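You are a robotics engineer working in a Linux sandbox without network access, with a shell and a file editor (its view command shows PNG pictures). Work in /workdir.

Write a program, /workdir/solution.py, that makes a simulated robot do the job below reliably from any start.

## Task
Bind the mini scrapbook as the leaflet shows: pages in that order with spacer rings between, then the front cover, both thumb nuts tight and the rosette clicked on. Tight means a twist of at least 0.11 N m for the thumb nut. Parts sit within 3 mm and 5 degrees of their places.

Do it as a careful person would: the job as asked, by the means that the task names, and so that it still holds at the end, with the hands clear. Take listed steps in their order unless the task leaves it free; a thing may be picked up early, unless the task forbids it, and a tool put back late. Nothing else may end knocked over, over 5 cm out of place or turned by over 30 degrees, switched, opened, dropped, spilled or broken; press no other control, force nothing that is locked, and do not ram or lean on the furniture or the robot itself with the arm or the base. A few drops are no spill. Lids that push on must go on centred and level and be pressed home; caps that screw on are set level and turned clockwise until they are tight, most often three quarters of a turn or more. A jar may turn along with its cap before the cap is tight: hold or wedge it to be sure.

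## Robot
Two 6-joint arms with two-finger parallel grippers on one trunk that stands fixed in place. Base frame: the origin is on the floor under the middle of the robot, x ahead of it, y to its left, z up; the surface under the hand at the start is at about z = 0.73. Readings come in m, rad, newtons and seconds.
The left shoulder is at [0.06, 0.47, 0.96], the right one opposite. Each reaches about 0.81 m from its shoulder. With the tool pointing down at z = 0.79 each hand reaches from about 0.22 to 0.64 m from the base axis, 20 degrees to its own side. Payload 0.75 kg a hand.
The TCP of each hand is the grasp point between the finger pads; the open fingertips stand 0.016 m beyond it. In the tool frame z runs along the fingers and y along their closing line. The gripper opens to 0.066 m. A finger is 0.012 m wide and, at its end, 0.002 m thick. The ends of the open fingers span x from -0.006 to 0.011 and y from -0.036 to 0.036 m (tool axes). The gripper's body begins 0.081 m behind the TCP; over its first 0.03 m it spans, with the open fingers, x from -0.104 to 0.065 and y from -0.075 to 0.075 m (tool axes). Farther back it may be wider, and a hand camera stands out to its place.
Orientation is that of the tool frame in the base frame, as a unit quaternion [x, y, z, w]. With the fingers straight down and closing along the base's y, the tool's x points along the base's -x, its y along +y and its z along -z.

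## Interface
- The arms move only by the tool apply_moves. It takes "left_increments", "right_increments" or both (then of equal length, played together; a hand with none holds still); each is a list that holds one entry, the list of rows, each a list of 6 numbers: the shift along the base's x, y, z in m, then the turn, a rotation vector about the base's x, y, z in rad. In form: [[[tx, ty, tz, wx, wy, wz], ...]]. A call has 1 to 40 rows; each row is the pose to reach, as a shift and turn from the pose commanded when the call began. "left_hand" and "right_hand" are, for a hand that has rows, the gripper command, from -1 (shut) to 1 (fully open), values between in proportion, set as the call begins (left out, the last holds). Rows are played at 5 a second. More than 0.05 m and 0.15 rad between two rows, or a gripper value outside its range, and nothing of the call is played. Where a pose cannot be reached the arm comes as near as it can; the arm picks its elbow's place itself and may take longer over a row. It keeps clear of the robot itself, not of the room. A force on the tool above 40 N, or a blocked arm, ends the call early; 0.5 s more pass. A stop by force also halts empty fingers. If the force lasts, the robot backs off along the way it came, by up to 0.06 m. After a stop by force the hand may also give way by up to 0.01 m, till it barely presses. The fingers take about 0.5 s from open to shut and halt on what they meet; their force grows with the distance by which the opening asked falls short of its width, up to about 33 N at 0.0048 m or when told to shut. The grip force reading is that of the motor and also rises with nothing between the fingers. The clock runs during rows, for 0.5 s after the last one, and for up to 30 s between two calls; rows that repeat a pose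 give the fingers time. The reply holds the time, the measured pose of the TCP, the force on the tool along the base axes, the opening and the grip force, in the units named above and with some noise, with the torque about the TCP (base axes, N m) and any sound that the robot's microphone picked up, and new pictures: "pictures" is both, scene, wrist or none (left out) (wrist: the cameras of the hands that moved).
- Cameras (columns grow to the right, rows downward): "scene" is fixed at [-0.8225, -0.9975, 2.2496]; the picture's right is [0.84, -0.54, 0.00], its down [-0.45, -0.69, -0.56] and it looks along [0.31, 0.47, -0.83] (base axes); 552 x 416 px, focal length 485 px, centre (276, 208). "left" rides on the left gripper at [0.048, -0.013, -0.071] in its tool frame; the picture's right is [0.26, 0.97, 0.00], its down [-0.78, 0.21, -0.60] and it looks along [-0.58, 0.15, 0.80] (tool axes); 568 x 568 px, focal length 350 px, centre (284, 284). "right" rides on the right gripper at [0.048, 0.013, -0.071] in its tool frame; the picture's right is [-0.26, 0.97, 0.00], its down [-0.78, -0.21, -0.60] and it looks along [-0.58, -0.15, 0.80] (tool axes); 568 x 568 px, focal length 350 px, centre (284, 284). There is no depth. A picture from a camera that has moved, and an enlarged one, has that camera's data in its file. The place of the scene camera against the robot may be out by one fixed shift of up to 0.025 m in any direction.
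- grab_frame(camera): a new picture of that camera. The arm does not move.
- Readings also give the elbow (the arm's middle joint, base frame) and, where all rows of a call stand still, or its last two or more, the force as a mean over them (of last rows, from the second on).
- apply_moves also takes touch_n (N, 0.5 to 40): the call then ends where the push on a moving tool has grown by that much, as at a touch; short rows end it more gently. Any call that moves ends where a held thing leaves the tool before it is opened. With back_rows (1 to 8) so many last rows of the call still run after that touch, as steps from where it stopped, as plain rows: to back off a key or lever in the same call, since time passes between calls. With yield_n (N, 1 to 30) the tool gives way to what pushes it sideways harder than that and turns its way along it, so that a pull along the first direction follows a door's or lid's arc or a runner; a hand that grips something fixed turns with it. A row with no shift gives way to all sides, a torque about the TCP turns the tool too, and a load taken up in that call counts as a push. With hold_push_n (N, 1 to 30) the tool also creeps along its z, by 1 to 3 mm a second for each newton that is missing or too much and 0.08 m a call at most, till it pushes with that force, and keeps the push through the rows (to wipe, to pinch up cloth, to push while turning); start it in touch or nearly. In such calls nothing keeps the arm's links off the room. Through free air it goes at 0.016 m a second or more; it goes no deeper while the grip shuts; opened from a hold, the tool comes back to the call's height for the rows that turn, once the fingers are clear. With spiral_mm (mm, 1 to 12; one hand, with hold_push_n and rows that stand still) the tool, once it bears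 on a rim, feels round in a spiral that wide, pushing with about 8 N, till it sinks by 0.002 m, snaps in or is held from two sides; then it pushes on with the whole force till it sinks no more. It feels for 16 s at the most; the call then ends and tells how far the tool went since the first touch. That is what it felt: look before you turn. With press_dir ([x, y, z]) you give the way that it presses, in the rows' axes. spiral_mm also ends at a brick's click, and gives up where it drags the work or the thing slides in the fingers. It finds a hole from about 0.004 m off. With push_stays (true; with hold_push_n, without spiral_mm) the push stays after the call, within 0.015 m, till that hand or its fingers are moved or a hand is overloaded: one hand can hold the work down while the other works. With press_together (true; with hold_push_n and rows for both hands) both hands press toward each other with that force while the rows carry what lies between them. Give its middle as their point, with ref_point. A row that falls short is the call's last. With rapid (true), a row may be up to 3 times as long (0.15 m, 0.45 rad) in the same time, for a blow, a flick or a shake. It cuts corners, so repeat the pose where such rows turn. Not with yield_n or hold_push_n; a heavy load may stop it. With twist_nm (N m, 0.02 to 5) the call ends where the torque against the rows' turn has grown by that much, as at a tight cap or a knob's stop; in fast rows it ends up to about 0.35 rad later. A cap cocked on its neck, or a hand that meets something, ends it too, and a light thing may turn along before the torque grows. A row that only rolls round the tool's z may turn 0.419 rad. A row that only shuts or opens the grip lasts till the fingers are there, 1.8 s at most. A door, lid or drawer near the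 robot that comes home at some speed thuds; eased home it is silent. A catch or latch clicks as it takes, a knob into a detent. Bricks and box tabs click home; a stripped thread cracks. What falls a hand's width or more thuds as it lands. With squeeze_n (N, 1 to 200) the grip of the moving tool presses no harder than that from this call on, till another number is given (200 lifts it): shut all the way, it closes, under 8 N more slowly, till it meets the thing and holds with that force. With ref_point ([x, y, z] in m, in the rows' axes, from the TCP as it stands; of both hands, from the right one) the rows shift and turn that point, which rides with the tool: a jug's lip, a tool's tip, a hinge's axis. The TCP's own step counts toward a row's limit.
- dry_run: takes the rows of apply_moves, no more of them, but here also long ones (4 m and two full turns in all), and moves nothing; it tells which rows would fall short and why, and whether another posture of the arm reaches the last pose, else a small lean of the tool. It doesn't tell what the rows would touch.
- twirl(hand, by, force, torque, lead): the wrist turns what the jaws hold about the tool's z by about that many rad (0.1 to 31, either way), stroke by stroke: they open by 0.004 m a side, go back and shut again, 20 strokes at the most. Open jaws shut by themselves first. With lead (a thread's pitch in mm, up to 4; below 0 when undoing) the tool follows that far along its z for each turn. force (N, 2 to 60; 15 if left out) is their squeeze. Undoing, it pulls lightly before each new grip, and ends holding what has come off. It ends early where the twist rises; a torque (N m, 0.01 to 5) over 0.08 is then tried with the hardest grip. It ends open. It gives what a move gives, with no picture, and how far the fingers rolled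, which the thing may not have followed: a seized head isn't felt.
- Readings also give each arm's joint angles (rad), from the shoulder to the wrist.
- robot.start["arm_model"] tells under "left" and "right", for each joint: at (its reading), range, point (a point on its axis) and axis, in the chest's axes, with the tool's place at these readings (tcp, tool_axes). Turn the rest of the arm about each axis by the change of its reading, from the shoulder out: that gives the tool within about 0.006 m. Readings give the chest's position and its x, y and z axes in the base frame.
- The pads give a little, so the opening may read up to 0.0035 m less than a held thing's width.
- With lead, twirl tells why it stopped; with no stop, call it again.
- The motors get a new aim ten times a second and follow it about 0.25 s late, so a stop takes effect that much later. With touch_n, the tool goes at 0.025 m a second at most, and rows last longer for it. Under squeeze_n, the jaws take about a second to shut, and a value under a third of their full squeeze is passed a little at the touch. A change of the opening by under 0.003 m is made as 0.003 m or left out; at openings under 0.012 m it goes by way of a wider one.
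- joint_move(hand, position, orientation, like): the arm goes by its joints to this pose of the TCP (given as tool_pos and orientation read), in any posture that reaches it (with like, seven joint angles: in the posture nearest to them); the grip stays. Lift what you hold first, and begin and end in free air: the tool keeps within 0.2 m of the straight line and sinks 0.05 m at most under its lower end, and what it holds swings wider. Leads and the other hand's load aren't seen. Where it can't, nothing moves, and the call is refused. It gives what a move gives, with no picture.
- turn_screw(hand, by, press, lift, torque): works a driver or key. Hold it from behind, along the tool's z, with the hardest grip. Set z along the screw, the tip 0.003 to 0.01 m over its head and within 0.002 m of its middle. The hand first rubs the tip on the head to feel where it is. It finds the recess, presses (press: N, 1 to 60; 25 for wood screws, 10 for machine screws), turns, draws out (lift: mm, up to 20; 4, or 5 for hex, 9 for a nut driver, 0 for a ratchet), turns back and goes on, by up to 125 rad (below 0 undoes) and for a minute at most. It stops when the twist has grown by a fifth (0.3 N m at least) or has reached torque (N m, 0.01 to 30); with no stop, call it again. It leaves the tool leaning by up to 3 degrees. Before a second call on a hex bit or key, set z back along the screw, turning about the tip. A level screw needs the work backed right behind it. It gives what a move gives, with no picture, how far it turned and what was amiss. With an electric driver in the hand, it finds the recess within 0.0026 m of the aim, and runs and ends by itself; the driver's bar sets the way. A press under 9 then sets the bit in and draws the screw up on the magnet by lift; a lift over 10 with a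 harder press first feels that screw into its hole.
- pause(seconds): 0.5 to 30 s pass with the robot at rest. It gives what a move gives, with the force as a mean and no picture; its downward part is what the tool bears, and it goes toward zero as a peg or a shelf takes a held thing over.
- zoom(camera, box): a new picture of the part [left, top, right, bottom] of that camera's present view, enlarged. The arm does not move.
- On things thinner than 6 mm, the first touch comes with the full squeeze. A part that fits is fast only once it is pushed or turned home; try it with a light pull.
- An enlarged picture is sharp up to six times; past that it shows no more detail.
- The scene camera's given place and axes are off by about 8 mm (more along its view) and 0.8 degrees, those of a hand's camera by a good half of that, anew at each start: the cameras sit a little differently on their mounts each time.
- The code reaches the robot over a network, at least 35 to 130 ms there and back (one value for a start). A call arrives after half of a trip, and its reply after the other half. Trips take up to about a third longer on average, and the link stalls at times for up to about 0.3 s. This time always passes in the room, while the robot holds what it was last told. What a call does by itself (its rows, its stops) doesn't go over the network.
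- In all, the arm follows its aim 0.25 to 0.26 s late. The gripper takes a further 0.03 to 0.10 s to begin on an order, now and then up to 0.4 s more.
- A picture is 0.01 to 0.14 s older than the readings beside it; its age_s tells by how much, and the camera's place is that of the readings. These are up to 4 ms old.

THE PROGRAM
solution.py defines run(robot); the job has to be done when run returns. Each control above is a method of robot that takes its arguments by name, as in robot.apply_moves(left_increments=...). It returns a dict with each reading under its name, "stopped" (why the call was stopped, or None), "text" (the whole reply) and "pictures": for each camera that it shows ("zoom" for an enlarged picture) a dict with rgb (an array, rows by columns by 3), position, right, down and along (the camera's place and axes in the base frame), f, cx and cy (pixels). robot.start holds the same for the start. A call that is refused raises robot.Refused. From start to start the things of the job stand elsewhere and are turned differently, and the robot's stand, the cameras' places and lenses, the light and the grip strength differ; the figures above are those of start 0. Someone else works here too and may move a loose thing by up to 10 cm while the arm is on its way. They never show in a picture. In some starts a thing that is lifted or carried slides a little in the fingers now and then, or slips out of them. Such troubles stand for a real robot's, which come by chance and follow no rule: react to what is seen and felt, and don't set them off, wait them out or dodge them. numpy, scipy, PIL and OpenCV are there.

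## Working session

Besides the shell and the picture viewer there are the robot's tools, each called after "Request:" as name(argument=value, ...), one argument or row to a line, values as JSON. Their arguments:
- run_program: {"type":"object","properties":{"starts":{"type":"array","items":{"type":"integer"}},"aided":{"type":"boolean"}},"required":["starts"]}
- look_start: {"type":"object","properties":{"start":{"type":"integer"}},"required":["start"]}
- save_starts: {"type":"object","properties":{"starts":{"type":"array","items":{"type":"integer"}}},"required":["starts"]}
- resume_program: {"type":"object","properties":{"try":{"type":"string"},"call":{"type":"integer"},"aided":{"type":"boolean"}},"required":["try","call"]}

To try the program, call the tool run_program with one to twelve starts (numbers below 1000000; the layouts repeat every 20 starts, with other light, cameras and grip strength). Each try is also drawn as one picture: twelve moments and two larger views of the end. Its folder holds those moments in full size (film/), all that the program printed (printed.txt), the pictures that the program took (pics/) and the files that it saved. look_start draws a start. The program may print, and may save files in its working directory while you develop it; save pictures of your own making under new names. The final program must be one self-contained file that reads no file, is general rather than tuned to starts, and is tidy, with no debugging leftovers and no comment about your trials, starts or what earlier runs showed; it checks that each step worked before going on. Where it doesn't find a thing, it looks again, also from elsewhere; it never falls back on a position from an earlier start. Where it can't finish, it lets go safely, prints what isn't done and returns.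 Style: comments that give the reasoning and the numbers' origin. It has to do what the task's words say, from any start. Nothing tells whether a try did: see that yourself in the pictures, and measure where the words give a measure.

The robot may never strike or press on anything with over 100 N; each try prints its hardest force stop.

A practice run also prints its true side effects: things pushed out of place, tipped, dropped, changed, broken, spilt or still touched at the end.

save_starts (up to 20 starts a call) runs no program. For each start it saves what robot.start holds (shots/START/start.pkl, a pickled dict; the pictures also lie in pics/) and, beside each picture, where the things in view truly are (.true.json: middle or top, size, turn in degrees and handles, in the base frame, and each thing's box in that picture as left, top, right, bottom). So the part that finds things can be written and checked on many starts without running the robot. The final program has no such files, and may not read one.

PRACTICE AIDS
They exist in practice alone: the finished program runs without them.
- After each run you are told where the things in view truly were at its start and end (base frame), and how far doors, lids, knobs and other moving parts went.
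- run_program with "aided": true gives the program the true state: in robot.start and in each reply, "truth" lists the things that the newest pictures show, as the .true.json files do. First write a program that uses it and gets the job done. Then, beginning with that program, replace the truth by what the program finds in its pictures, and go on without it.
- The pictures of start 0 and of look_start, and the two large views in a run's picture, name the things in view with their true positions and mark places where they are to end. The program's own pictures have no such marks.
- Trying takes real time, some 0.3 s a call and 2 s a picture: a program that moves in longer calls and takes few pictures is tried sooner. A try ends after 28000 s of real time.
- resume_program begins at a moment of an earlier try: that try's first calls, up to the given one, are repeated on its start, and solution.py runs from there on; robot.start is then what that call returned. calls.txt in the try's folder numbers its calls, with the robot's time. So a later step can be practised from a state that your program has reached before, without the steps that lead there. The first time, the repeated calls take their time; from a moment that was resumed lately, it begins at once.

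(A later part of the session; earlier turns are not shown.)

```bash
cd /workdir && cat src/a_geom.py src/e_job.py src/z_run.py; cat dev/hook.py; cat dev/x18.py; cat dev/x14.py dev/x15.py dev/offj.py
```

```text
from itertools import product

import cv2
import numpy as np
from scipy.ndimage import gaussian_filter1d
from scipy.spatial.transform import Rotation

# ---------------------------------------------------------------------------
# Rigid motions. Poses are 4 x 4 matrices; a twist is (shift, rotation vector).
# ---------------------------------------------------------------------------
MM = 0.001
EX, EY, EZ = np.eye(3)


def rot(vector):
    return cv2.Rodrigues(np.asarray(vector, float))[0]


def rotvec(matrix):
    return Rotation.from_matrix(matrix).as_rotvec()


def pose(shift=(0, 0, 0), turn=np.eye(3)):
    result = np.eye(4)
    result[:3, :3], result[:3, 3] = turn, shift
    return result


def inv(frame):
    return pose(-frame[:3, :3].T @ frame[:3, 3], frame[:3, :3].T)


def apply(frame, points):
    return points @ frame[:3, :3].T + frame[:3, 3]


def from_twist(twist):
    return pose(twist[:3], rot(twist[3:]))


def to_twist(frame):
    return np.r_[frame[:3, 3], rotvec(frame[:3, :3])]


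def adjoint(frame):
    """Carries a twist out of the given frame into its parent."""
    turn = frame[:3, :3]
    return np.block([[turn, np.cross(frame[:3, 3], turn.T).T], [np.zeros((3, 3)), turn]])


def flat_pose(x, y, z=0.0, yaw=0.0):
    return pose((x, y, z), rot(yaw * EZ))


def yaw_of(frame):
    return np.arctan2(frame[1, 0], frame[0, 0])


def tilt_of(frame):
    return np.arccos(np.clip(frame[2, 2], -1, 1))


def raised(frame, height):
    return pose(height * EZ) @ frame


def norm(vector):
    return float(np.linalg.norm(vector))


def level(frame):
    return flat_pose(*frame[:3, 3], yaw_of(frame))


def leaning(azimuth, lean):
    """Tool axes with a level closing line and the fingers leaning toward the azimuth."""
    return rot(azimuth * EZ) @ rot(-lean * EY) @ np.diag([-1.0, 1.0, -1.0])


# ---------------------------------------------------------------------------
# The job
# ---------------------------------------------------------------------------
APPROACH = 0.03     # moves end this far above a goal, since they may be 10 mm off
LEEWAY = 0.04       # rad that a joint should have left for steering and pressing
TIGHT = 0.11        # N m, as the task has it

# The robot's own platform in its base frame, as it shows in the pictures.
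PLATFORM = Thing("platform", "wood")
PLATFORM.boxes = [np.array([(-1, -1, 0), (0.19, 1, 0.835)])]

# Where to aim, in mm outward and sideways, at one try after another. A hand that meets
# something is pushed outward, so it begins a little inward.
TRIES = MM * np.array([(-0.3, 0, 0), (-0.3, 0, 0), (-1.1, 0, 0), (0.6, 0, 0),
                       (-0.3, 0.8, 0), (-0.3, -0.8, 0), (-1.8, 0, 0), (1.3, 0, 0)])


class Unfinished(Exception):
    """A step could not be done."""


class Bench:
    """The two arms, what they know of the kit, and their ways of looking and moving."""

    def __init__(self, robot):
        self.robot = robot
        self.left, self.right = Arm(robot, "left"), Arm(robot, "right")
        self.arms = self.right, self.left
        self.mat, self.back = Mat(), BackCover()
        self.sheets = [Sheet(colour) for colour in SHEET_COLOURS]
        self.rings = [Ring(flat_pose(x, y, RING_STAND_HEIGHT)) for x, y in RING_STANDS]
        self.nuts, self.rosette, self.stud = [Nut(), Nut()], Rosette(), Stud()
        self.undone = [*self.sheets, *self.rings, *self.nuts, self.rosette]

    def things(self, but=None):
        things = (self.mat, self.back, *self.sheets, *self.rings, *self.nuts, self.rosette)
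        return [thing for thing in things if thing.place is not None and thing is not but]

    def other(self, arm):
        return self.left if arm is self.right else self.right

    def nearest(self, point):
        return min(self.arms, key=lambda arm: norm(point - arm.shoulder))

    def room(self, arm, tool, width, but):
        """The least distance from the hand to the platform or any thing but one."""
        points = apply(tool, hand_points(width))
        PLATFORM.place = arm.calibration.base
        return min(thing.distance(points).min() for thing in (PLATFORM, *self.things(but)))

    def over(self, arm, point, azimuth, lean=0.0, slack=0.0):
        """The tool at a point, leaning at least as asked and as far as the reach needs."""
        while lean < MAX_LEAN and not arm.reaches(pose(point, leaning(azimuth, lean)), slack):
            lean += 0.02
        return pose(point, leaning(azimuth, lean))

    def travel(self, arm, goal, height=TRAVEL, **options):
        """Up, across and down, once the other arm is out of the way."""
        if not self.other(arm).parked:
            self.park(self.other(arm))
        return arm.move(*self.arch(arm.aim, goal, height), **options)

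    @staticmethod
    def arch(start, goal, height):
        if norm((start - goal)[:3, 3] * (1, 1, 0)) < 0.015:
            height = min(height, max(start[2, 3], goal[2, 3] + 0.015))
        return [raised(end, height - end[2, 3]) for end in (start, goal) if end[2, 3] < height] + [goal]

    def park(self, arm):
        """Over the arm's own end of the table, well clear of the other's work."""
        goal = arm.calibration.base @ pose((0.33, 0.36 * arm.sign, MAT_HEIGHT + 0.17),
                                           leaning(-0.4 * arm.sign, 0.0))
        for _ in range(3):
            if arm.move(*self.arch(arm.aim, goal, TRAVEL), step=0.045, rest=0):
                break
        arm.parked = True

    def find_kit(self, arm):
        """Looks for the mat from above until the sheets on this side are seen with it."""
        for x, y in ((0.30, 0.2), (0.36, 0.2), (0.26, 0.28), (0.30, 0.12), (0.40, 0.28), (0.24, 0.15)):
            self.travel(arm, pose((x, y * arm.sign, 0.23), leaning(0.0, 0.0)), step=0.045, rest=2)
            arm.grey = None
            view = arm.picture()
            if not arm.calibration.looks:
                fingers = arm.fit_fingers([arm.lens, view])
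                if fingers.support < 0.8:
                    continue
                arm.calibration.learn(None, fingers)
            mat = find_mat(view, raised(arm.camera, MAT_HEIGHT))
            places = sheets_on_stands(view, inv(mat) @ raised(arm.camera, MAT_HEIGHT))
            sheets = [sheet for sheet in self.sheets
                      if sheet.colour in places and places[sheet.colour][1, 3] * arm.sign > 0]
            if len(sheets) >= 2:
                for sheet in sheets:
                    sheet.place = places[sheet.colour]
                arm.calibration.nominal_base = inv(mat)
                fit = arm.fit_mat(view, self.things())
                if fit.support > 0.5:
                    arm.calibration.learn(arm.angles, fit)
                    return
                arm.calibration.nominal_base = pose(-MAT_HEIGHT * EZ)
        raise Unfinished("the kit was not found")

    def survey(self, arm):
        """Learns the arm's errors from the kit, seen from postures like those of the work."""
        for x, y, z, turn, lean in ((-0.04, 0.12, 0.17, 0, 0), (-0.10, 0.22, 0.09, 40, 0),
                                    (-0.10, 0.30, 0.07, 0, 15), (0.05, 0.29, 0.08, -40, 25),
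                                    (0.04, 0.20, 0.09, 0, 10), (-0.07, 0.03, 0.10, 0, 0),
                                    (0.01, 0.03, 0.11, -35, 25), (0.01, 0.03, 0.11, 25, 25)):
            point = np.array([x, y * arm.sign, z])
            azimuth = arm.bearing(point) + np.radians(turn) * arm.sign
            self.travel(arm, self.over(arm, point, azimuth, np.radians(lean)), z, step=0.045, rest=2)
            fit = arm.fit_mat(arm.picture(), self.things())
            if fit.support > 0.5 and fit.count > 60:
                arm.calibration.learn(arm.angles, fit)
        if len(arm.calibration.looks) < 6:
            raise Unfinished(f"the {arm.side} hand's camera does not make out the mat")

    def see(self, arm, view, thing, guess, doubt):
        """Takes up the thing's place if the view shows it near the guess."""
        known, thing.place = thing.place, guess
        place, support = locate(view, arm.camera, thing, self.things(but=thing), doubt)
        trace('see %s %.2f' % (thing.name, support), to_twist(inv(guess) @ place)[:3], tilt_of(place), arm)
        thing.place = place if support > thing.proof else known
        return support > thing.proof

    def see_posts(self, arm, view):
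        """The back cover shifts in the jig's play as things go on."""
        return self.see(arm, view, self.back, pose(JIG), doubts((1.2, 1.2, 0.2), (0.1, 0.1, 0.8)))

    def resting(self, thing, place, eye):
        """Slides a place along the line of sight on to the highest top that would bear it."""
        tops = [(other.place[2, 3] + high[2], other) for other in self.things(but=thing)
                if isinstance(other, Sheet) for _, high in other.boxes]
        for height, other in sorted(tops, key=lambda top: -top[0]):
            point = place[:3, 3] + (eye - place[:3, 3]) * height / eye[2]
            if other.distance(point) < MM:
                return pose(point, place[:3, :3])
        return place

    def search(self, thing):
        """Looks over the whole mat for a part, beginning where it was last known to be."""
        last = np.array([-0.075, 0, 0]) if thing.place is None else thing.place[:3, 3]
        thing.place = None
        spots = [np.array([x, y, 0.0]) for x in (-0.06, 0.08) for y in (-0.3, -0.15, 0.0, 0.15, 0.3)]
        spots.sort(key=lambda spot: norm(spot - last))
        for turn, spot in product((0, 0.9), [last * (1, 1, 0)] + spots):
            arm = self.nearest(spot) if not turn or abs(spot[1]) > 0.1 else self.other(self.nearest(spot))
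            azimuth = arm.bearing(spot) - turn * arm.sign * (abs(spot[1]) > 0.1)
            point = spot + rot(azimuth * EZ) @ (-0.02, 0, 0.16)
            self.travel(arm, self.over(arm, point, azimuth), step=0.045, rest=2, width=OPENING)
            if self.recognise(arm, thing):
                return
        raise Unfinished(f"the {thing.name} is nowhere to be seen")

    def recognise(self, arm, thing):
        """Tries the patches of the thing's colour in view for its shape, enlarged."""
        twins = [other for other in self.things() if other.name == thing.name]
        guesses = [self.resting(thing, place, arm.camera[:3, 3])
                   for place in likely_places(arm.picture(), arm.camera, thing)]
        guesses = [guess for guess in guesses if not any(
            other.distance(apply(guess, 3 * MM * EZ)) < 5 * MM for other in twins)]
        guesses.sort(key=lambda guess: self.mat.distance(guess[:3, 3]) < 5 * MM)
        for guess in guesses[:5]:
            view = arm.picture(thing.corners(guess))
            for end, lift in product(thing.ends, (0, 6 * MM)):      # on the mat, or on a stand
                eye = arm.camera[:3, 3]
                lifted = pose((eye - guess[:3, 3]) * lift / eye[2]) @ guess @ flat_pose(0, 0, 0, end)
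                if self.see(arm, view, thing, lifted, lying(thing, 2, 4)):
                    if all(other.distance(apply(thing.place, 3 * MM * EZ)) > 3 * MM for other in twins):
                        return True
                    thing.place = None
        return False


    def prepare(self):
        for arm in self.arms:
            arm.take_over()
        for arm in self.arms:
            self.find_kit(arm)
            self.survey(arm)

    def layers(self):
        """The sheets and rings in the leaflet's order; gives every part its seat."""
        # Of the two ways to share the posts, the one whose longer reach is shorter.
        holes = min((HOLES, HOLES[::-1]), key=lambda holes: max(
            norm(JIG + hole - arm.shoulder) for arm, hole in zip(self.arms, holes)))
        layers, height, rings = [], SHEET, sorted(self.rings, key=lambda ring: ring.place[0, 3])
        for sheet in self.sheets:
            first = self.nearest(sheet.place[:3, 3]) if sheet.place is not None else self.right
            layers.append(sheet.assign(self.back, height * EZ, POST_TOP))
            height += SHEET
            if not sheet.is_cover:
                for arm in (first, self.other(first)):
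                    ring = next(ring for ring in rings if ring not in layers
                                and self.nearest(ring.place[:3, 3]) is arm)
                    layers.append(ring.assign(self.back, holes[self.arms.index(arm)] + height * EZ, POST_TOP))
                height += RING
        for nut, hole in zip(self.nuts, HOLES[::-1]):
            nut.assign(self.back, hole + height * EZ, POST_TOP)
        self.rosette.assign(self.stud, 0 * EZ, STUD_HEIGHT)
        return layers

    def bind(self):
        """Does the steps in their order, and strikes each part off the list once it is checked."""
        self.prepare()
        for part in self.layers():
            self.stack(part)
            self.undone.remove(part)
        for nut in self.nuts:
            self.run_down(nut)
        self.square()
        for nut in self.nuts:
            self.screw(nut)
            self.undone.remove(nut)
        self.click(self.rosette)
        self.undone.remove(self.rosette)

    def withdraw(self):
        """Lets go of whatever is still held, and takes both hands away from the book."""
        for arm in self.arms:
            if arm.holding and arm.tool[2, 3] > TRAVEL - APPROACH / 2:
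                self.put_down(arm)
            if not arm.parked:
                arm.set_width(max(arm.width, min(arm.width + 0.012, OPENING)))
        for arm in sorted(self.arms, key=lambda arm: arm.parked):
            self.park(arm)


def run(robot):
    job = Job(robot)
    try:
        job.bind()
        print("The scrapbook is bound.")
    except (Unfinished, robot.Refused) as reason:
        print(f"Stopped: {reason}. Not done: {', '.join(part.name for part in job.undone)}.")
    job.withdraw()


import pickle, time, sys, types, traceback
np.set_printoptions(precision=1, suppress=True, linewidth=200)
LOG=open('log.txt','w',buffering=1); NOW=[0.0]; SEENT={}; NP=[0]
def log(*a): print('%6.1f'%NOW[0],*a,file=LOG)
def trace(tag, shift, turn, arm): log('  ',arm.side[0], tag, shift*1000, '%.1f'%np.degrees(turn), *((arm.force,'w %.1f lead %.1f'%(arm.width*1e3,arm.lead*1e3),[(np.round(np.array(t[1])*1e3).astype(int).tolist(),t[3]) for t in truth(arm.reply) if t[0]=='rosette' and getattr(arm.load,'name','')=='rosette']) if tag[:3]!='see' else ''))
def err(arm, goal=None):
    g = arm.aim if goal is None else goal; t = arm.tool
    return np.r_[(t[:3,3]-g[:3,3])*1000, np.degrees(rotvec(t[:3,:3]@g[:3,:3].T))]
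def save(job, name):
    r = job.robot; job.robot = job.left.robot = job.right.robot = None
    pickle.dump(job, open(name, 'wb')); job.robot = job.left.robot = job.right.robot = r
def truth(rep):
    T = rep.get('truth') or []; T = T if isinstance(T, list) else T['things']
    return [(t['name'].split()[-1], t['centre'], t.get('yaw'), t.get('tilt')) for t in T if 'centre' in t]
_m = sys.modules['sol'] = types.ModuleType('sol')
for _k, _v in list(globals().items()):
    if isinstance(_v, type) and _v.__module__ == __name__: _v.__module__ = 'sol'; setattr(_m, _k, _v)
def load_job(robot, name):
    job = pickle.load(open(name, 'rb')); job.robot = job.left.robot = job.right.robot = robot; return job
_learn = Calibration.learn
def learn(self, angles, fit):
    before = None if angles is None else self.tool(angles)
    _learn(self, angles, fit)
    if angles is not None: log('look sup %.2f n %d shift' % (fit.support, fit.count), (self.tool(angles)[:3,3]-before[:3,3])*1000)
Calibration.learn = learn
_read = Arm.read
def read(self, reply):
    _read(self, reply); NOW[0]=reply['time_s']
    for l in reply.get('text','').split('\n'):
        if not l.startswith(('stops so far','time_s','left_','right_','chest')) and 'joints allow' not in l and l.strip() and reply is not self.robot.start: log('TEXT', l[:260])
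Arm.read = read
_view = Arm.view
def view(self, picture):
    v=_view(self,picture); NP[0]+=1
    ok,jpg=cv2.imencode('.jpg',v.rgb[...,::-1],[cv2.IMWRITE_JPEG_QUALITY,97])
    pickle.dump(dict(side=self.side,jpg=jpg,f=v.focal,c=v.centre,angles=self.angles,tool=self.tool,cam=self.camera,width=self.width,grey=self.grey,held=getattr(self,'held',None),t=NOW[0]),open('views.pkl','ab'))
    log('PIC',NP[0]-1); return v
Arm.view=view
class Spy:
    def __init__(s,r,limit=3600): s.n=0; s.t0=time.time(); s.limit=limit; s.r=r; s.start=r.start; s.Refused=r.Refused; s.last=[]
    def __getattr__(s,k):
        f=getattr(s.r,k)
        def g(**kw):
            s.n+=1
            if time.time()-s.t0>s.limit or s.n>4000: log('WATCHDOG'); raise KeyboardInterrupt
            rep=f(**kw)
            if k in('grab_frame','zoom'):
                s.last=T=truth(rep)
                new=[t for t in T if t[0] in('page','ring','cover','nut','rosette','board','leaflet') and (t[0],tuple(t[1]),t[2],t[3]) not in SEENT]
                for t in new: SEENT[t[0],tuple(t[1]),t[2],t[3]]=1
                if new: log('TRUTH',' '.join('%s(%d,%d,%d|%d|%d)'%(t[0],*np.round(np.array(t[1])*1e3),t[2] or 0,t[3] or 0) for t in new))
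            return rep
        return g
def wrap(cls,name):
    f=getattr(cls,name)
    def g(self,*a,**k):
        log('>',name,*[getattr(x,'name',getattr(x,'side','')) for x in a]); r=f(self,*a,**k)
        if name=='plan': log('  plan',r[0].side,'lean %.0f slide %.0f'%(np.degrees(r[1]),r[2]*1e3),'at',a[0].place[:3,3]*1e3,'yaw %.0f tilt %.0f'%(np.degrees(yaw_of(a[0].place)),np.degrees(tilt_of(a[0].place))))
        elif name in('take','thread','seated','tighten','click'): log('<',name,r)
        return r
    setattr(cls,name,g)
for _n in ('plan','pick','take','thread','put_down','lower','seated','nudge','regrip','search','stack','mount','release','screw','tighten','click'):
    if hasattr(Job,_n): wrap(Job,_n)
_sw=Arm.set_width
def sw(self,w,**k): _sw(self,w,**k); log('  width %.1f -> %.1f force %.1f'%(w*1e3,self.width*1e3,self.reply[self.side+'_grasp_force']))
Arm.set_width=sw

def nuts(rep): return [(*np.round(np.array(t[1])*1e3).astype(int).tolist(),int(t[2]),t[3]) for t in truth(rep) if t[0]=='nut' and t[1][2]>.77]
def trace2(tag,A,centre):
    T=A.tool; m=apply(T,PAD)-centre; c=np.cross(T[:3,1],EZ)
    log(tag,'%.1f %.1f z%.1f'%(m@c*1e3,m@T[:3,1]*1e3,m[2]*1e3),'az %.0f lean %.0f'%(np.degrees(np.arctan2(c[1],c[0])),180-np.degrees(tilt_of(T))),'w %.1f g %.0f'%(A.width*1e3,A.reply[A.side+'_grasp_force']),'tw %.2f'%A.twist,'e',np.round((A.command-A.angles)*1e3).astype(int),nuts(A.reply))
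for _n in ('stance',): wrap(Job,_n)

def trace3(push,point,A):
    T=A.tool; J=A.calibration.effects(A.angles,np.zeros(3)); W=np.r_[A.force,A.reply[A.side+'_moment']]
    W=np.r_[A.calibration.base[:3,:3]@W[:3],A.calibration.base[:3,:3]@W[3:]]
    log('press',push,apply(T,point)*1e3,'F',A.force,'e',np.round((A.command-A.angles)*1e3).astype(int),'tau',np.round(J@W,2).tolist(),'w %.1f'%(A.width*1e3),[(np.round(np.array(t[1])*1e3).astype(int).tolist(),t[3]) for t in truth(A.reply) if t[0] in('rosette','cover')])
for _n in ('run_down',): wrap(Job,_n)
import os
START=int(os.getcwd().split('start')[-1]) if 'start' in os.getcwd() else 0
BOARD=np.array([*next(c for c,ks in (((433,-20),(0,)),((383,-70),(1,4,8,11,17,19)),((383,-20),(2,3,5,7,12,13,14)),((483,-70),(6,9,16)),((433,-70),(10,)),((483,-20),(15,)),((433,30),(18,))) if START%20 in ks),748])
def take_well(job,S):
    for k in range(4):
        A=job.pick(S)
        if not S.askew(A.held,A.sign):
            A.move(raised(A.tool,TRAVEL-A.tool[2,3]))
            seen=A.holding and job.measure(A,A.picture(S.corners(A.tool@A.held)))
            log('HELD',seen,'pad',apply(inv(A.held),PAD)*1e3,'roll %.1f tilt %.1f'%(np.degrees(A.held[1,2]),np.degrees(tilt_of(A.tool@A.held))))
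            if A.holding and not S.askew(A.held,A.sign): return A,k
        if A.holding: job.put_down(A)
        else: job.release(A); S.place=job.origin
    raise Unfinished('never held well')
def run(robot):
    robot=Spy(robot,2700); job=Job(robot); rng=np.random.default_rng(START); res=[]
    job.prepare()
    for i in range(9):
        S=job.sheets[(i+START)%6]; S.assign(job.back,.021*EZ,POST_TOP)
        try:
            A,_=take_well(job,S); o=job.origin
            d=np.array([rng.choice([-1,1])*rng.uniform(.015,.036),rng.uniform(-.025,.025),rng.uniform(.04,.08)]); yaw=rng.uniform(-.15,.15)
            if abs(o[0,3]+d[0])>.125: d[0]*=-1
            A.move(flat_pose(*(o[:3,3]+d),yaw)@inv(A.held)); job.release(A); S.place=o
            t0=NOW[0]; log('DROP',S.name,d*1e3,'%.0f'%np.degrees(yaw)); robot.grab_frame(camera='scene')
            A,k=take_well(job,S); log('RECOVERED relays',k,'in %.0f s'%(NOW[0]-t0)); res.append(k)
            job.put_down(A)
        except Exception:
            log('FAILED',traceback.format_exc()[-300:]); res.append('F')
    print(res); job.withdraw()
def run(robot):
    robot=Spy(robot,13000); job=Job(robot)
    try:
        job.bind(); print('bound')
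    except Exception: log(traceback.format_exc()); print(traceback.format_exc()[-200:])
    job.withdraw(); save(job,'job.pkl')
    import resource; print('cpu %.0f'%time.process_time(),'MB',resource.getrusage(0).ru_maxrss//1024,'real %.0f'%(time.time()-robot.t0))
def book(A): return ' '.join('%d:%d,%d|%d|%d'%(round(t[1][2]*1e3),round(t[1][0]*1e3),round(t[1][1]*1e3),t[2],t[3]) for t in sorted(truth(A.reply),key=lambda t:t[1][2]) if t[0] in('page','cover'))
_sq=Job.square
def square(self):
    log('> square'); sw,mv=Arm.set_width,Arm.move
    def sw2(A,w,**k): sw(A,w,**k); log('   BOOK',book(A),'pad',apply(A.tool,PAD)*1e3)
    def mv2(A,*a,**k): r=mv(A,*a,**k); log('   MOVE',book(A),'pad',apply(A.tool,PAD)*1e3,'lean %.0f'%(180-np.degrees(tilt_of(A.tool)))); return r
    Arm.set_width,Arm.move=sw2,mv2
    self.robot.grab_frame(camera='scene')
    _sq(self)
    Arm.set_width,Arm.move=sw,mv; log('< square')
Job.square=square
def run(robot):
    robot=Spy(robot,13000); job=Job(robot)
    try:
        job.bind(); print('bound')
    except Exception: log(traceback.format_exc()); print(traceback.format_exc()[-200:])
    job.withdraw(); save(job,'job.pkl')
    import resource; print('cpu %.0f'%time.process_time(),'MB',resource.getrusage(0).ru_maxrss//1024,'real %.0f'%(time.time()-robot.t0))
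import pickle,numpy as np,sys,time,types,glob
_m=sys.modules['sol']=types.ModuleType('sol')
exec(''.join(open(f).read() for f in sorted(glob.glob('/workdir/src/[a-z]_*.py'))),_m.__dict__)
_m.trace=_m.trace2=_m.trace3=lambda *a:None
globals().update({k:v for k,v in _m.__dict__.items() if not k.startswith('__')})
np.set_printoptions(precision=1, suppress=True, linewidth=220)
def J(f): return pickle.load(open('/workdir/runs/'+f,'rb'))
```

```bash
cd /workdir && cat src/b_vision.py
```

```text
# ---------------------------------------------------------------------------
# The kit. Everything is told in the mat's frame: origin at the middle of its top,
# y along its length, z up. Sizes were measured in pictures of the kit.
# ---------------------------------------------------------------------------
MAT_HEIGHT = 0.748
MAT_HALF = np.array([0.153, 0.389])
MAT_THICKNESS = 0.018
GRID = 0.025
JIG = np.array([0.045, -0.005, 0.0])
SHEET_HALF_WIDTH, SHEET, RING = 0.029, 0.003, 0.006
HOLES = np.array([[-0.019, 0.056, 0.0], [0.019, 0.056, 0.0]])
POST_RADIUS, POST_TOP = 0.0025, 0.060
STUD, STUD_RADIUS, STUD_HEIGHT = np.array([0.0, -0.048, SHEET]), 0.0022, 0.004
SHEET_STANDS = [(x, y) for y in (-0.2, 0.19) for x in (-0.1, 0.0, 0.1)]
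RING_STANDS = [(x, y) for y in (-0.32, 0.32) for x in (-0.1, -0.05, 0.0, 0.05, 0.1)]
SHEET_STAND_HEIGHT, RING_STAND_HEIGHT = 0.007, 0.006

# The leaflet's order, from the back cover up.
PAGE_ORDER = ("pink", "yellow", "green", "blue", "purple")
SHEET_COLOURS = PAGE_ORDER + ("teal",)

# Hues as (log R/G, log B/G) against the grey mat, which cancels light and colour cast.
HUES = {
    "wood": (0.19, -0.29), "yellow": (0.19, -0.80), "blue": (-0.29, 0.28),
    "teal": (-0.39, -0.06), "pink": (0.42, 0.04), "purple": (0.27, 0.37),
    "green": (-0.28, -0.41), "red": (0.69, -0.01),
}


def hue_filter(colour):
    """RGB weights that give 0 on anything grey, shadows included, and 1 on this colour."""
    rgb = np.exp([HUES[colour][0], 0.0, HUES[colour][1]])
    weights = (rgb - rgb.mean()) / rgb.max()
    return weights / (weights @ weights)


BRIGHTNESS = np.full(3, 0.5)
ANY_CHANGE = np.zeros(3)
FILTERS = {colour: hue_filter(colour) for colour in HUES}

# One sample of an edge: its middle, its extent, the way out of the body, the RGB
# weights that fall across it, how far it is trusted, and whether it is a thin dark line.
EDGE = np.dtype([("at", float, 3), ("along", float, 3), ("out", float, 3),
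                 ("filter", float, 3), ("trust", float), ("line", bool)])


def edge_samples(at, along, out, weights=ANY_CHANGE, trust=1.0, line=False):
    samples = np.zeros(len(at), EDGE)
    for field, value in zip(EDGE.names, (at, along, out, weights, trust, line)):
        samples[field] = value
    return samples


def segment(start, end, out, weights=ANY_CHANGE, step=0.005, **more):
    start, end = np.asarray(start, float), np.asarray(end, float)
    count = max(1, round(norm(end - start) / step))
    share = 0.04 + 0.92 * (np.arange(count) + 0.5) / count
    return edge_samples(start + np.outer(share, end - start), 0.9 * (end - start) / count,
                        out, weights, **more)


def circle(centre, radius, weights=ANY_CHANGE, count=24, **more):
    angle = (np.arange(count) + 0.5) * 2 * np.pi / count
    out = np.c_[np.cos(angle), np.sin(angle), np.zeros(count)]
    return edge_samples(centre + radius * out, np.cross(EZ, out) * 2.5 * radius / count,
                        out, weights, **more)


def facing(samples, eye):
    return ((eye - samples["at"]) * samples["out"]).sum(1) > 0


def near_side(samples, eye):
    return samples[facing(samples, eye)]


def far_side(samples, eye):
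    return samples[~facing(samples, eye)]


def rectangle(low, high, height, weights):
    (x0, y0), (x1, y1) = low[:2], high[:2]
    corners = np.array([[x0, y0, height], [x1, y0, height], [x1, y1, height], [x0, y1, height]])
    return np.concatenate([segment(corners[i], corners[(i + 1) % 4], out, weights)
                           for i, out in enumerate((-EY, EX, EY, -EX))])


def top_rim(samples, eye):
    """A rim that faces the camera only borders the body's own side, so it counts less."""
    samples["trust"][facing(samples, eye)] = 0.3
    return samples


def flanks(foot, radius, height, eye, step=0.002):
    """The two outlines of an upright cylinder."""
    toward = (eye - foot) * [1, 1, 0]
    distance = max(norm(toward), 1.01 * radius)
    toward, share = toward / distance, radius / distance
    outs = [share * toward + side * np.sqrt(1 - share ** 2) * np.cross(EZ, toward)
            for side in (-1, 1)]
    return np.concatenate([segment(foot + radius * out, foot + radius * out + height * EZ,
                                   out, step=step) for out in outs])


def pin(top, radius, length, eye):
    """A post's or the stud's end, whose chamfer takes 1 mm off the radius."""
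    return np.concatenate([flanks(top - length * EZ, radius, length - 1.5 * MM, eye, 1.2 * MM),
                           circle(top, radius - MM, count=12)])


def box(centre, half_x, half_y, bottom, top):
    x, y = centre[:2]
    return np.array([(x - half_x, y - half_y, bottom), (x + half_x, y + half_y, top)])


class Thing:
    """A body with its origin at the middle of its underside; no place means not known."""
    boxes = ()
    roughness = 0.8 * MM    # how far its outline strays from the model's
    shows_depth = True      # whether its edges tell its height and tilt
    proof = 0.6             # share of its edges that a fit must find; absent things get 0.25

    def __init__(self, name, colour, place=None):
        self.name, self.colour, self.place = name, colour, place
        self.filter = FILTERS[colour]

    def corners(self, place):
        return apply(place, np.array([*product(*self.boxes[0].T)]))

    def distance(self, points):
        """From each of the points, which are given in the mat's frame."""
        local = apply(inv(self.place), points)
        return np.min([np.linalg.norm(np.maximum(low - local, local - high).clip(0), axis=-1)
                       for low, high in self.boxes], axis=0)


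class Mat(Thing):
    """The mat with its grid, the jig's four blocks and the stands."""

    def __init__(self):
        super().__init__("mat", "wood", np.eye(4))
        self.blocks = [box(JIG + way * np.array(at), *half, 0, 0.009) for way in (-1, 1) for at, half in
                       (((0.0345, 0, 0), (0.0045, 0.0106)), ((0, 0.073, 0), (0.0234, 0.0045)))]
        self.boxes = (self.blocks + [box(at, 0.004, 0.004, 0, RING_STAND_HEIGHT) for at in RING_STANDS]
                      + [box((x, y + bar), 0.02, 0.004, 0, SHEET_STAND_HEIGHT)
                         for x, y in SHEET_STANDS for bar in (-0.0275, 0.037)])
        faint = dict(step=0.0125, trust=0.7, line=True)
        self.grid = np.concatenate(
            [segment((x, -0.4, 0), (x, 0.4, 0), EX, **faint) for x in GRID * np.arange(-5, 6)]
            + [segment((-0.16, y, 0), (0.16, y, 0), EY, **faint) for y in GRID * np.arange(-15, 16)])

    def edges(self, eye):
        parts = [self.grid]
        for low, high in self.blocks:
            parts += [far_side(rectangle(low, high, high[2], self.filter), eye),
                      near_side(rectangle(low, high, 0.0, self.filter), eye)]
        return np.concatenate(parts)


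class BackCover(Thing):
    """Lies loose in the jig, with about 1 mm of play, and bears the two posts."""

    def __init__(self):
        super().__init__("back cover", "teal", pose(JIG))
        self.boxes = [box((0, 0), 0.0285, 0.0672, 0, SHEET)]
        self.boxes += [box(hole, 0.001, 0.001, 0, POST_TOP - MM) for hole in HOLES]

    def edges(self, eye):
        return np.concatenate([pin(hole + POST_TOP * EZ, POST_RADIUS, 0.018, eye) for hole in HOLES])


class Part(Thing):
    """A thing to be put on the book: its `key` point goes over a pin's tip, `lead_in` above
    its seat, and once it has sunk by `entry` it is surely on the pin."""
    carrier, slot, lead_in = None, None, None
    entry = 5 * MM
    hover = 0.022   # from how high over the tip the camera sees the pin past it
    give = 4.5 * MM     # by how much the opening may read under its width
    ends = (0.0,)   # the turns that its footprint does not tell apart
    catches = False     # whether it takes hold of its pin
    slant = np.radians(8)   # the most that it may seem to tilt on its seat

    def assign(self, carrier, slot, tip):
        self.carrier, self.slot, self.lead_in = carrier, pose(slot), tip - slot[2]
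        return self

    @property
    def seat(self):
        return self.carrier.place @ self.slot

    def grasp(self, place, sign, lean, slide=0.0):
        """The tool's pose for taking it at that place, and the point between the pads.

        The jaws are level, and their tips end `depth` under its lower side, or on the mat.
        The tips are 10 mm wide and lie 3.5 mm off the tool's axis.
        """
        point, azimuth = self.hold(sign)
        point = point + slide * EY
        low = apply(place, point) - abs(place[2, 0]) * self.width / 2 * EZ
        depth = min(self.depth, low[2] + 0.5 * MM)
        pad = np.array([3.5 * MM, 0, 16 * MM - (depth - 6.5 * MM * np.sin(lean)) / np.cos(lean)])
        return pose(low, leaning(yaw_of(place) + azimuth, lean)) @ pose(-pad), point

    def askew(self, held, sign):
        """Whether it sits so badly in the jaws that it has to be taken anew."""
        return False


class Sheet(Part):
    """A page or the front cover: 3 mm board with two holes; a page bears a photo 6 mm high."""
    turns = np.radians(np.arange(0, 360, 6))
    width, opening, squeeze = 2 * SHEET_HALF_WIDTH, 0.066, 20
    key, depth = HOLES.mean(0), 5 * MM
    slant = np.radians(2)   # with one end on a block of the jig it tilts by 2.7 degrees
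    proof = 0.73    # the long edges alone, which fit anywhere along them, give two thirds

    def __init__(self, colour):
        self.is_cover = colour == "teal"
        super().__init__("front cover" if self.is_cover else colour + " page", colour)
        if self.is_cover:
            self.boxes, self.ends = [box((0, 0), SHEET_HALF_WIDTH, 0.0675, 0, SHEET)], (0.0, np.pi)
        else:
            self.boxes = [box((0, 0.005), SHEET_HALF_WIDTH, 0.0625, 0, SHEET),
                          box((0, -0.0255), 0.02, 0.026, SHEET, SHEET + RING)]

    def hold(self, sign):
        """Edge to edge near the holes, and for the right hand just clear of the jig's blocks."""
        return np.array([0, 0.05 if sign > 0 else 0.034, SHEET / 2]), -sign * np.pi / 2

    def askew(self, held, sign):
        return abs(held[1, 2]) > np.radians(4) or abs(apply(inv(held), PAD) - self.hold(sign)[0])[1] > 8 * MM

    def edges(self, eye):
        parts = [top_rim(rectangle(*self.boxes[0], SHEET, self.filter), eye)]
        parts += [circle(hole + SHEET * EZ, 0.0032, count=12) for hole in HOLES]
        if self.is_cover:
            parts.append(pin(STUD + STUD_HEIGHT * EZ, STUD_RADIUS, STUD_HEIGHT, eye))
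        return np.concatenate(parts)

    def footprint(self, points):
        """Weights for its colour in a plan view: plain round the holes, none around it."""
        low, high = self.boxes[0][:, :2]
        outside = np.maximum(low - points, points - high).max(-1)
        picture = (np.abs(points[..., 0]) < 0.02) & (np.abs(points[..., 1] + 0.025 * (not self.is_cover)) < 0.03)
        inner = ((outside < 0) & ~picture) * (1.0 + (points[..., 1] > 0.045))
        outer = (outside > 0) & (outside < 0.012)
        return inner / inner.sum() - outer / outer.sum()


class Disc(Part):
    """A short upright cylinder with a hole, whose side runs from `foot` to `top`."""
    turns = (0.0,)
    key = np.zeros(3)

    def __init__(self, name, colour, place=None):
        super().__init__(name, colour, place)
        self.width = 2 * self.radius
        self.opening = self.width + 0.02
        self.boxes = [box((0, 0), 0.7 * self.radius, 0.7 * self.radius, self.foot, self.top - 0.2 * MM)]

    def hold(self, sign):
        return (self.foot + self.top) / 2 * EZ, 0.0

    def edges(self, eye):
        return np.concatenate([
            circle(self.top * EZ, self.radius), circle(self.top * EZ, self.bore, count=12),
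            flanks(self.foot * EZ, self.radius, self.top - self.foot, eye),
            near_side(circle(self.foot * EZ, self.radius, trust=0.3), eye)])

    def footprint(self, points):
        away = np.linalg.norm(points, axis=-1) - self.radius
        inner, outer = away < -MM, (away > 4 * MM) & (away < 9 * MM)
        return inner / inner.sum() - 0.7 * outer / outer.sum()


class Ring(Disc):
    radius, foot, top, bore = 0.0075, 0.0, RING, 0.003
    depth, squeeze = 5 * MM, 30

    def __init__(self, place):
        super().__init__("spacer ring", "wood", place)


class Nut(Disc):
    """A 16-sided brass nut on a collar 3 mm high."""
    radius, foot, top, bore = 0.0089, 0.003, 0.011, 0.0027
    pitch, travel = 0.0008, 0.0048
    give = 3.3 * MM     # the collar reads 4.5 mm less than the flats
    depth, squeeze, entry, catches = 5 * MM, 30, 3.5 * MM, True

    def __init__(self):
        super().__init__("thumb nut", "yellow")
        self.stance = None          # the arm's joints with the open jaws round it
        self.droop = np.zeros(3)    # how far from their aim the pads come to turn it
        self.drift = np.zeros(3)    # how their aim must move for each flat, for them not to

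    @property
    def waist(self):
        """Where the pads turn it; their lowest corner then clears the cover by 3 mm."""
        return apply(self.seat, 8.5 * MM * EZ)


class Rosette(Disc):
    """A soft rose on a brass socket; its ragged outline averages to a circle 12 mm up."""
    radius, foot, top = 0.0145, 0.006, 0.014
    depth, entry, hover, catches = 7 * MM, 3 * MM, 0.034, True
    # Under 8 N the jaws close slowly, so it does not squirt out of them; it squashes to 21 mm.
    squeeze, give = 5, 0.011
    clamp = 0.022   # the opening for a firm grip that cannot crush it
    roughness, shows_depth = 6 * MM, False

    def __init__(self):
        super().__init__("rosette", "red")
        self.width, self.opening = 0.0265, 0.042

    def edges(self, eye):
        return circle(0.012 * EZ, self.radius, 2 * self.filter, 48)   # it is a dark red


class Stud(Thing):
    """The brass stud on the front cover that takes the rosette."""

    def __init__(self):
        super().__init__("stud", "yellow")
        self.boxes = [box((0, 0), MM, MM, 0, STUD_HEIGHT - MM)]

    def edges(self, eye):
        shaded = 3 * self.filter    # the hand's shadow leaves a third of the light
        return np.concatenate([far_side(circle(2.8 * MM * EZ, STUD_RADIUS, shaded), eye),
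                               near_side(circle(0 * EZ, STUD_RADIUS, shaded), eye),
                               flanks(0 * EZ, STUD_RADIUS, 2.5 * MM, eye, 1.2 * MM)])


def visible_edges(things, eye, others=()):
    """The things' edge samples in the mat's frame, less those that any body hides."""
    parts = []
    for thing in things:
        samples = thing.edges(apply(inv(thing.place), eye))
        samples["at"] = apply(thing.place, samples["at"])
        for field in ("along", "out"):
            samples[field] = samples[field] @ thing.place[:3, :3].T
        parts.append(samples)
    samples = np.concatenate(parts)
    # Grid lines are so faint that they need 4 mm of clear mat around them.
    margin = np.where(samples["line"], 0.004, -0.0002)[:, None]
    seen = np.ones(len(samples), bool)
    for thing in (*things, *others):
        local = inv(thing.place)
        start = apply(local, samples["at"])
        ray = apply(local, eye) - start + 1e-9
        for low, high in thing.boxes:
            one, two = (low - margin - start) / ray, (high + margin - start) / ray
            enter, leave = np.minimum(one, two).max(1), np.maximum(one, two).min(1)
            seen &= ~((enter < leave) & (leave > 1e-3) & (enter < 1))
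    return samples[seen]


# ---------------------------------------------------------------------------
# Pictures
# ---------------------------------------------------------------------------
def sample(image, pixels):
    """Bilinear values at pixels of any shape (OpenCV wants a map under 32768 wide)."""
    flat = pixels.reshape(-1, 2).astype(np.float32)
    padded = np.vstack([flat, np.zeros((1000 - len(flat) % 1000, 2), np.float32)])
    values = cv2.remap(image, padded.reshape(-1, 1000, 2), None, cv2.INTER_LINEAR)
    depth = image.shape[2:]
    return values.reshape(-1, *depth)[:len(flat)].reshape(*pixels.shape[:-1], *depth)


def mat_colour(rgb):
    """The commonest bluish grey of a picture that is mostly mat."""
    pixels = rgb[::2, ::2].reshape(-1, 3).astype(float)
    pixels = pixels[pixels.sum(1) > 170]
    hue = np.log((pixels[:, [0, 2]] + 1) / (pixels[:, [1]] + 1))
    counts, reds, blues = np.histogram2d(*hue.T, bins=25, range=[[-0.17, 0.08], [0.02, 0.27]])
    i, j = np.unravel_index(cv2.GaussianBlur(counts, (0, 0), 1).argmax(), counts.shape)
    near = np.abs(hue - [reds[i], blues[j]]).max(1) < 0.03
    return np.median(pixels[near] if near.any() else pixels, 0)


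class View:
    """A picture, with its colours told against the mat's."""

    def __init__(self, picture, grey):
        self.rgb = picture["rgb"]
        self.focal = picture["f"]
        self.centre = np.array([picture["cx"], picture["cy"]]) - 0.5
        self.size = np.array(self.rgb.shape[1::-1])
        self.image = (self.rgb / grey).astype(np.float32)
        self.fingers = np.zeros(self.rgb.shape[:2], np.float32)

    def hide(self, corners):
        """Marks the outline of a convex body, given in the camera's frame, as finger."""
        hull = cv2.convexHull(self.project(corners).clip(-30000, 30000).astype(np.int32))
        cv2.fillConvexPoly(self.fingers, hull, 1.0)

    def project(self, points):
        """Pixels of points in the camera's frame; those behind it land far outside."""
        return points[..., :2] / np.maximum(points[..., 2:], 1e-4) * self.focal + self.centre

    def inside(self, pixels, border=0):
        return ((pixels > border) & (pixels < self.size - 1 - border)).all(-1)

    def mask(self, colour):
        logs = np.log(cv2.GaussianBlur(self.image, (0, 0), 1) + 0.01)
        hue, wanted = logs[..., [0, 2]] - logs[..., [1]], np.array(HUES[colour])
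        strength = hue @ wanted / (wanted @ wanted)
        off = np.linalg.norm(hue - strength[..., None] * wanted, axis=-1)
        return ((strength > 0.45) & (strength < 1.6) & (off < 0.09)
                & (logs.max(2) > -1.0)).astype(np.float32)

    def plan(self, image, camera, points):
        """The image's values at points of the mat's frame."""
        return sample(image, self.project(apply(inv(camera), points)).clip(-9, 9999))

    def match(self, samples, to_camera, reach):
        """Searches across each edge sample, `reach` pixels either way, for its step.

        Gives the places found, the normals in the picture and the strengths (0: none).
        """
        def pixels(offset):
            return self.project(apply(to_camera, samples["at"] + offset))

        middle = pixels(0)
        along = pixels(samples["along"] / 2) - pixels(-samples["along"] / 2)
        normal = along[:, ::-1] * [1, -1] / (np.linalg.norm(along, axis=1)[:, None] + 1e-9)
        normal *= np.sign(((pixels(samples["out"] * 1e-4) - middle) * normal).sum(1))[:, None]
        across = np.arange(-reach - 4, reach + 4.01, 0.5)
        lengthwise = np.linspace(-0.45, 0.45, 7)
        profile = sample(self.image, middle[:, None, None]
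                         + across[:, None, None] * normal[:, None, None]
                         + lengthwise[:, None] * along[:, None, None]).mean(2)
        # Both responses are scaled to about 1 on a clean edge or line.
        response = -6 * gaussian_filter1d((profile * samples["filter"][:, None]).sum(2), 1.6, order=1)
        light = profile.mean(2).clip(0.05)
        valley = 240 * gaussian_filter1d(light, 2.4, order=2) / light.mean(1, keepdims=True).clip(0.2)
        coloured = np.abs(profile / light[..., None] - 1).max((1, 2)) > 0.1
        valley[coloured | (np.abs(valley).max(1) > 2.5)] = 0
        # Where the ground may have any colour, any change counts; logarithms even out the shade.
        change = gaussian_filter1d(np.log(profile + 0.12), 1.8, axis=1, order=1)
        change = 9 * np.linalg.norm(change - 0.5 * change.mean(2, keepdims=True), axis=2)
        response = np.where(samples["filter"].any(1)[:, None], response, change)
        response = np.where(samples["line"][:, None], valley, response)
        before, here, after = response[:, 7:-9], response[:, 8:-8], response[:, 9:-7]
        score = np.minimum(here, 1) * np.exp(-0.85 * (across[8:-8] / reach) ** 2)
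        score[(here <= before) | (here < after) | (here < 0.12)] = 0
        best = np.arange(len(samples)), score.argmax(1)
        bend = np.minimum(before[best] - 2 * here[best] + after[best], -1e-9)
        offset = across[8:-8][best[1]] + (0.25 * (before[best] - after[best]) / bend).clip(-0.5, 0.5)
        return middle + offset[:, None] * normal, normal, np.where(score[best] > 0, here[best], 0)


class Fit:
    """Fits a body's pose in the camera's frame to the edges in a view.

    `edges(eye)` gives the body's edge samples in its own frame. The columns of `spread`
    are the twists, in that frame, by which the guess may be off (one deviation each).
    `support` is the share of the edges in view that were found where the fit puts them.
    """

    def __init__(self, view, edges, guess, spread, reaches, start=(0, 0)):
        amount = np.r_[start, np.zeros(4)]
        self.pose, self.support, self.count = guess @ from_twist(spread @ amount), 0.0, 0
        self.information = np.zeros((6, 6))
        for reach in reaches:
            samples = edges(inv(self.pose)[:3, 3])
            pixels = view.project(apply(self.pose, samples["at"]))
            usable = view.inside(pixels, 6) & (sample(view.fingers, pixels.clip(-9, 9999)) < 0.01)
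            if reach > 6:
                usable &= ~samples["line"]
            samples = samples[usable]
            if len(samples) < 6:
                return
            found, normal, strength = view.match(samples, self.pose, reach)
            weight = samples["trust"] * np.minimum(strength / 0.6, 1) / 0.5 ** 2
            for scale in (0.4, 0.3, 0.2, 0.15, 0.15):
                points = apply(self.pose, samples["at"])
                miss = ((view.project(points) - found) * normal).sum(1)
                slope = np.c_[normal, -(normal * points[:, :2]).sum(1) / points[:, 2]]
                slope = (slope * view.focal / points[:, 2:]) @ self.pose[:3, :3]
                jacobian = np.c_[slope, np.cross(samples["at"], slope)]
                weighted = jacobian.T * weight / (1 + (miss / (scale * reach)) ** 2)
                self.information = weighted @ jacobian
                amount -= np.linalg.solve(
                    spread.T @ self.information @ spread + np.eye(len(amount)),
                    spread.T @ weighted @ miss + amount)
                self.pose = guess @ from_twist(spread @ amount)
            good = (strength > 0) & (np.abs(miss) < 0.35 * reach)
            firm = samples["trust"] * ~samples["line"]
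            self.support, self.count = firm @ good / max(firm.sum(), 1), int(good.sum())
```

```bash
cd /workdir && cat src/c_find.py; cat dev/ed.py; cat dev/drops.py
```

```text
def plan_points(low, high, height, step):
    """A level grid of points; rows run along x and columns along y."""
    xs, ys = (np.arange(a, b, step) for a, b in zip(low, high))
    return np.stack(np.meshgrid(xs, ys, [height], indexing="ij"), -1)[:, :, 0]


def blob_response(mask, size, border, step):
    """1 where the mask fills a box of that size and none of the border round it."""
    inner, outer = (2 * np.round(np.array(box)[::-1] / step / 2).astype(int) + 1
                    for box in (size, np.add(size, 2 * border)))
    within, around = (cv2.boxFilter(mask, -1, tuple(box), normalize=False) for box in (inner, outer))
    return within / inner.prod() - (around - within) / (outer.prod() - inner.prod())


def find_mat(view, camera):
    """The mat's pose in the frame that `camera` is given in, good to about 5 mm.

    Slides the pattern of the stands and the jig over a plan view of the picture.
    """
    step = 0.003
    points = plan_points((0.0, -0.8), (0.9, 0.8), MAT_HEIGHT + 0.008, step)
    sheets = {colour: blob_response(view.plan(view.mask(colour), camera, points),
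                                    (0.058, 0.128), 0.018, step) for colour in SHEET_COLOURS}
    any_sheet = np.max(list(sheets.values()), 0)
    rings = blob_response(view.plan(view.mask("wood"), camera, points), (0.018, 0.018), 0.009, step)
    pattern = ([(any_sheet, stand) for stand in SHEET_STANDS] + [(sheets["teal"], JIG[:2])]
               + [(0.3 * rings, stand) for stand in RING_STANDS])
    best = -np.inf, None
    for yaw in np.radians(np.arange(-20, 21, 2)):
        score = 0
        for response, (x, y) in pattern:
            rows, columns, _ = rot(yaw * EZ) @ (x, y, 0) / step
            score += cv2.warpAffine(response, np.array([[1, 0, -columns], [0, 1, -rows]]),
                                    response.shape[::-1])
        if score.max() > best[0]:
            x, y, _ = points.reshape(-1, 3)[score.argmax()]
            best = score.max(), flat_pose(x, y, MAT_HEIGHT, yaw)
    return best[1]


def sheets_on_stands(view, camera):
    """The places of the sheets that this view shows lying on stands, by their colours."""
    masks = {colour: view.mask(colour) for colour in SHEET_COLOURS}
    places = {}
    for x, y in SHEET_STANDS:
        points = plan_points((x - 0.025, y - 0.05), (x + 0.025, y + 0.06), 0.01, 0.002)
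        shares = {colour: view.plan(mask, camera, points).mean() for colour, mask in masks.items()}
        colour = max(shares, key=shares.get)
        if shares[colour] > 0.2:
            places[colour] = flat_pose(x, y, SHEET_STAND_HEIGHT)
    return places


def likely_places(view, camera, thing):
    """Level poses at which the thing's colour and footprint show, the likeliest first."""
    step, height = thing.width / 20 + 0.5 * MM, thing.boxes[0][:, 2].mean()
    points = plan_points(-MAT_HALF - 0.03, MAT_HALF + 0.03, height, step)
    seen = view.plan(view.mask(thing.colour), camera, points)
    half = step * int((np.abs(thing.boxes[0]).max() + 0.025) / step)
    around = plan_points((-half, -half), (half + step / 2,) * 2, 0.0, step)
    best, turns = np.zeros(seen.shape), np.zeros(seen.shape)
    for turn in thing.turns:
        response = cv2.filter2D(seen, -1, thing.footprint((around @ rot(turn * EZ))[..., :2]))
        turns[response > best] = turn
        best = np.maximum(best, response)
    size = 2 * int(thing.width / step / 2) + 1
    peaks = (best > 0.2) & (best == cv2.dilate(best, np.ones((size, size))))
    return [flat_pose(*points[peaks][index, :2], 0.0, turns[peaks][index])
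            for index in np.argsort(-best[peaks])]


STARTS = sorted(((i, j) for i in range(-2, 3) for j in range(-2, 3)), key=norm)[:21]


def locate(view, camera, thing, others, doubt):
    """Fits a thing near its place, and gives the pose and the share of its edges found.

    The columns of `doubt` are twists in the thing's frame, one deviation each. A wide
    search would latch on to other edges, so narrow ones start out along the first two.
    """
    scale = view.focal / norm(apply(thing.place, thing.boxes[0].mean(0)) - camera[:3, 3])
    last = max(3, scale * thing.roughness)
    first = max(0.8 * scale * norm(doubt[:3, 0]), 1.5 * last)
    reaches = np.geomspace(first, last, 3 + int(np.log(first / last) / 0.5))
    best = -1, thing.place
    for start in STARTS:
        fit = Fit(view, lambda eye: visible_edges([thing], eye, others), inv(camera),
                  adjoint(thing.place) @ doubt, reaches, start)
        support = fit.support * min(fit.count / 16, 1)
        if support > best[0] + 0.03:
            best = support, camera @ fit.pose @ thing.place
        if support > 0.85:
            break
    return best[::-1]


def doubts(shifts, turns):
    """Independent deviations along and about the three axes, from mm and degrees."""
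    return np.diag(np.r_[np.multiply(shifts, MM), np.radians(turns)])


def lying(thing, height, tilt):
    """The doubts about a thing that lies somewhere near a guess."""
    height, tilt = np.multiply((height, tilt), thing.shows_depth)
    return doubts((2.5, 2.5, height), (tilt, tilt, 3))


def sub(path, old, new, count=1):
    path='/workdir/src/'+path if '/' not in path else path
    s=open(path).read(); assert s.count(old)==count,(path,old[:60],s.count(old))
    open(path,'w').write(s.replace(old,new))
def between(path, a, b, new):
    path='/workdir/src/'+path if '/' not in path else path
    s=open(path).read(); i=s.index(a); j=s.index(b,i) if b else len(s); open(path,'w').write(s[:i]+new+s[j:])
A,B,C,D,E,F,Z='a_geom.py b_vision.py c_find.py d_arm.py e_job.py f_work.py z_run.py'.split()
import sys,re
for f in sys.argv[1:]:
    L=open(f).read().split('\n'); out=None
    for i,l in enumerate(L):
        if 'DROP' in l:
            out=[l[:70]]
        elif out is not None:
            if ' plan ' in l and '>' not in l: out.append('P'+re.sub(r'\s+',' ',l.split('plan')[1]).replace('lean ','').replace('slide ','s').replace('at ','').replace('yaw ','y').replace('tilt ','t'))
            elif '< take' in l: out.append('take '+l.split()[-1][0])
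            elif '> search' in l: out.append('search')
            elif '> put_down' in l: out.append('PUT')
            elif 'stopped' in l: out.append('STOP('+l.split(':')[1][:22]+')')
            elif 'RECOVERED' in l or 'FAILED' in l:
                print(f[5:17],' | '.join(out[:16]),'=>',l[7:35]); out=None
```

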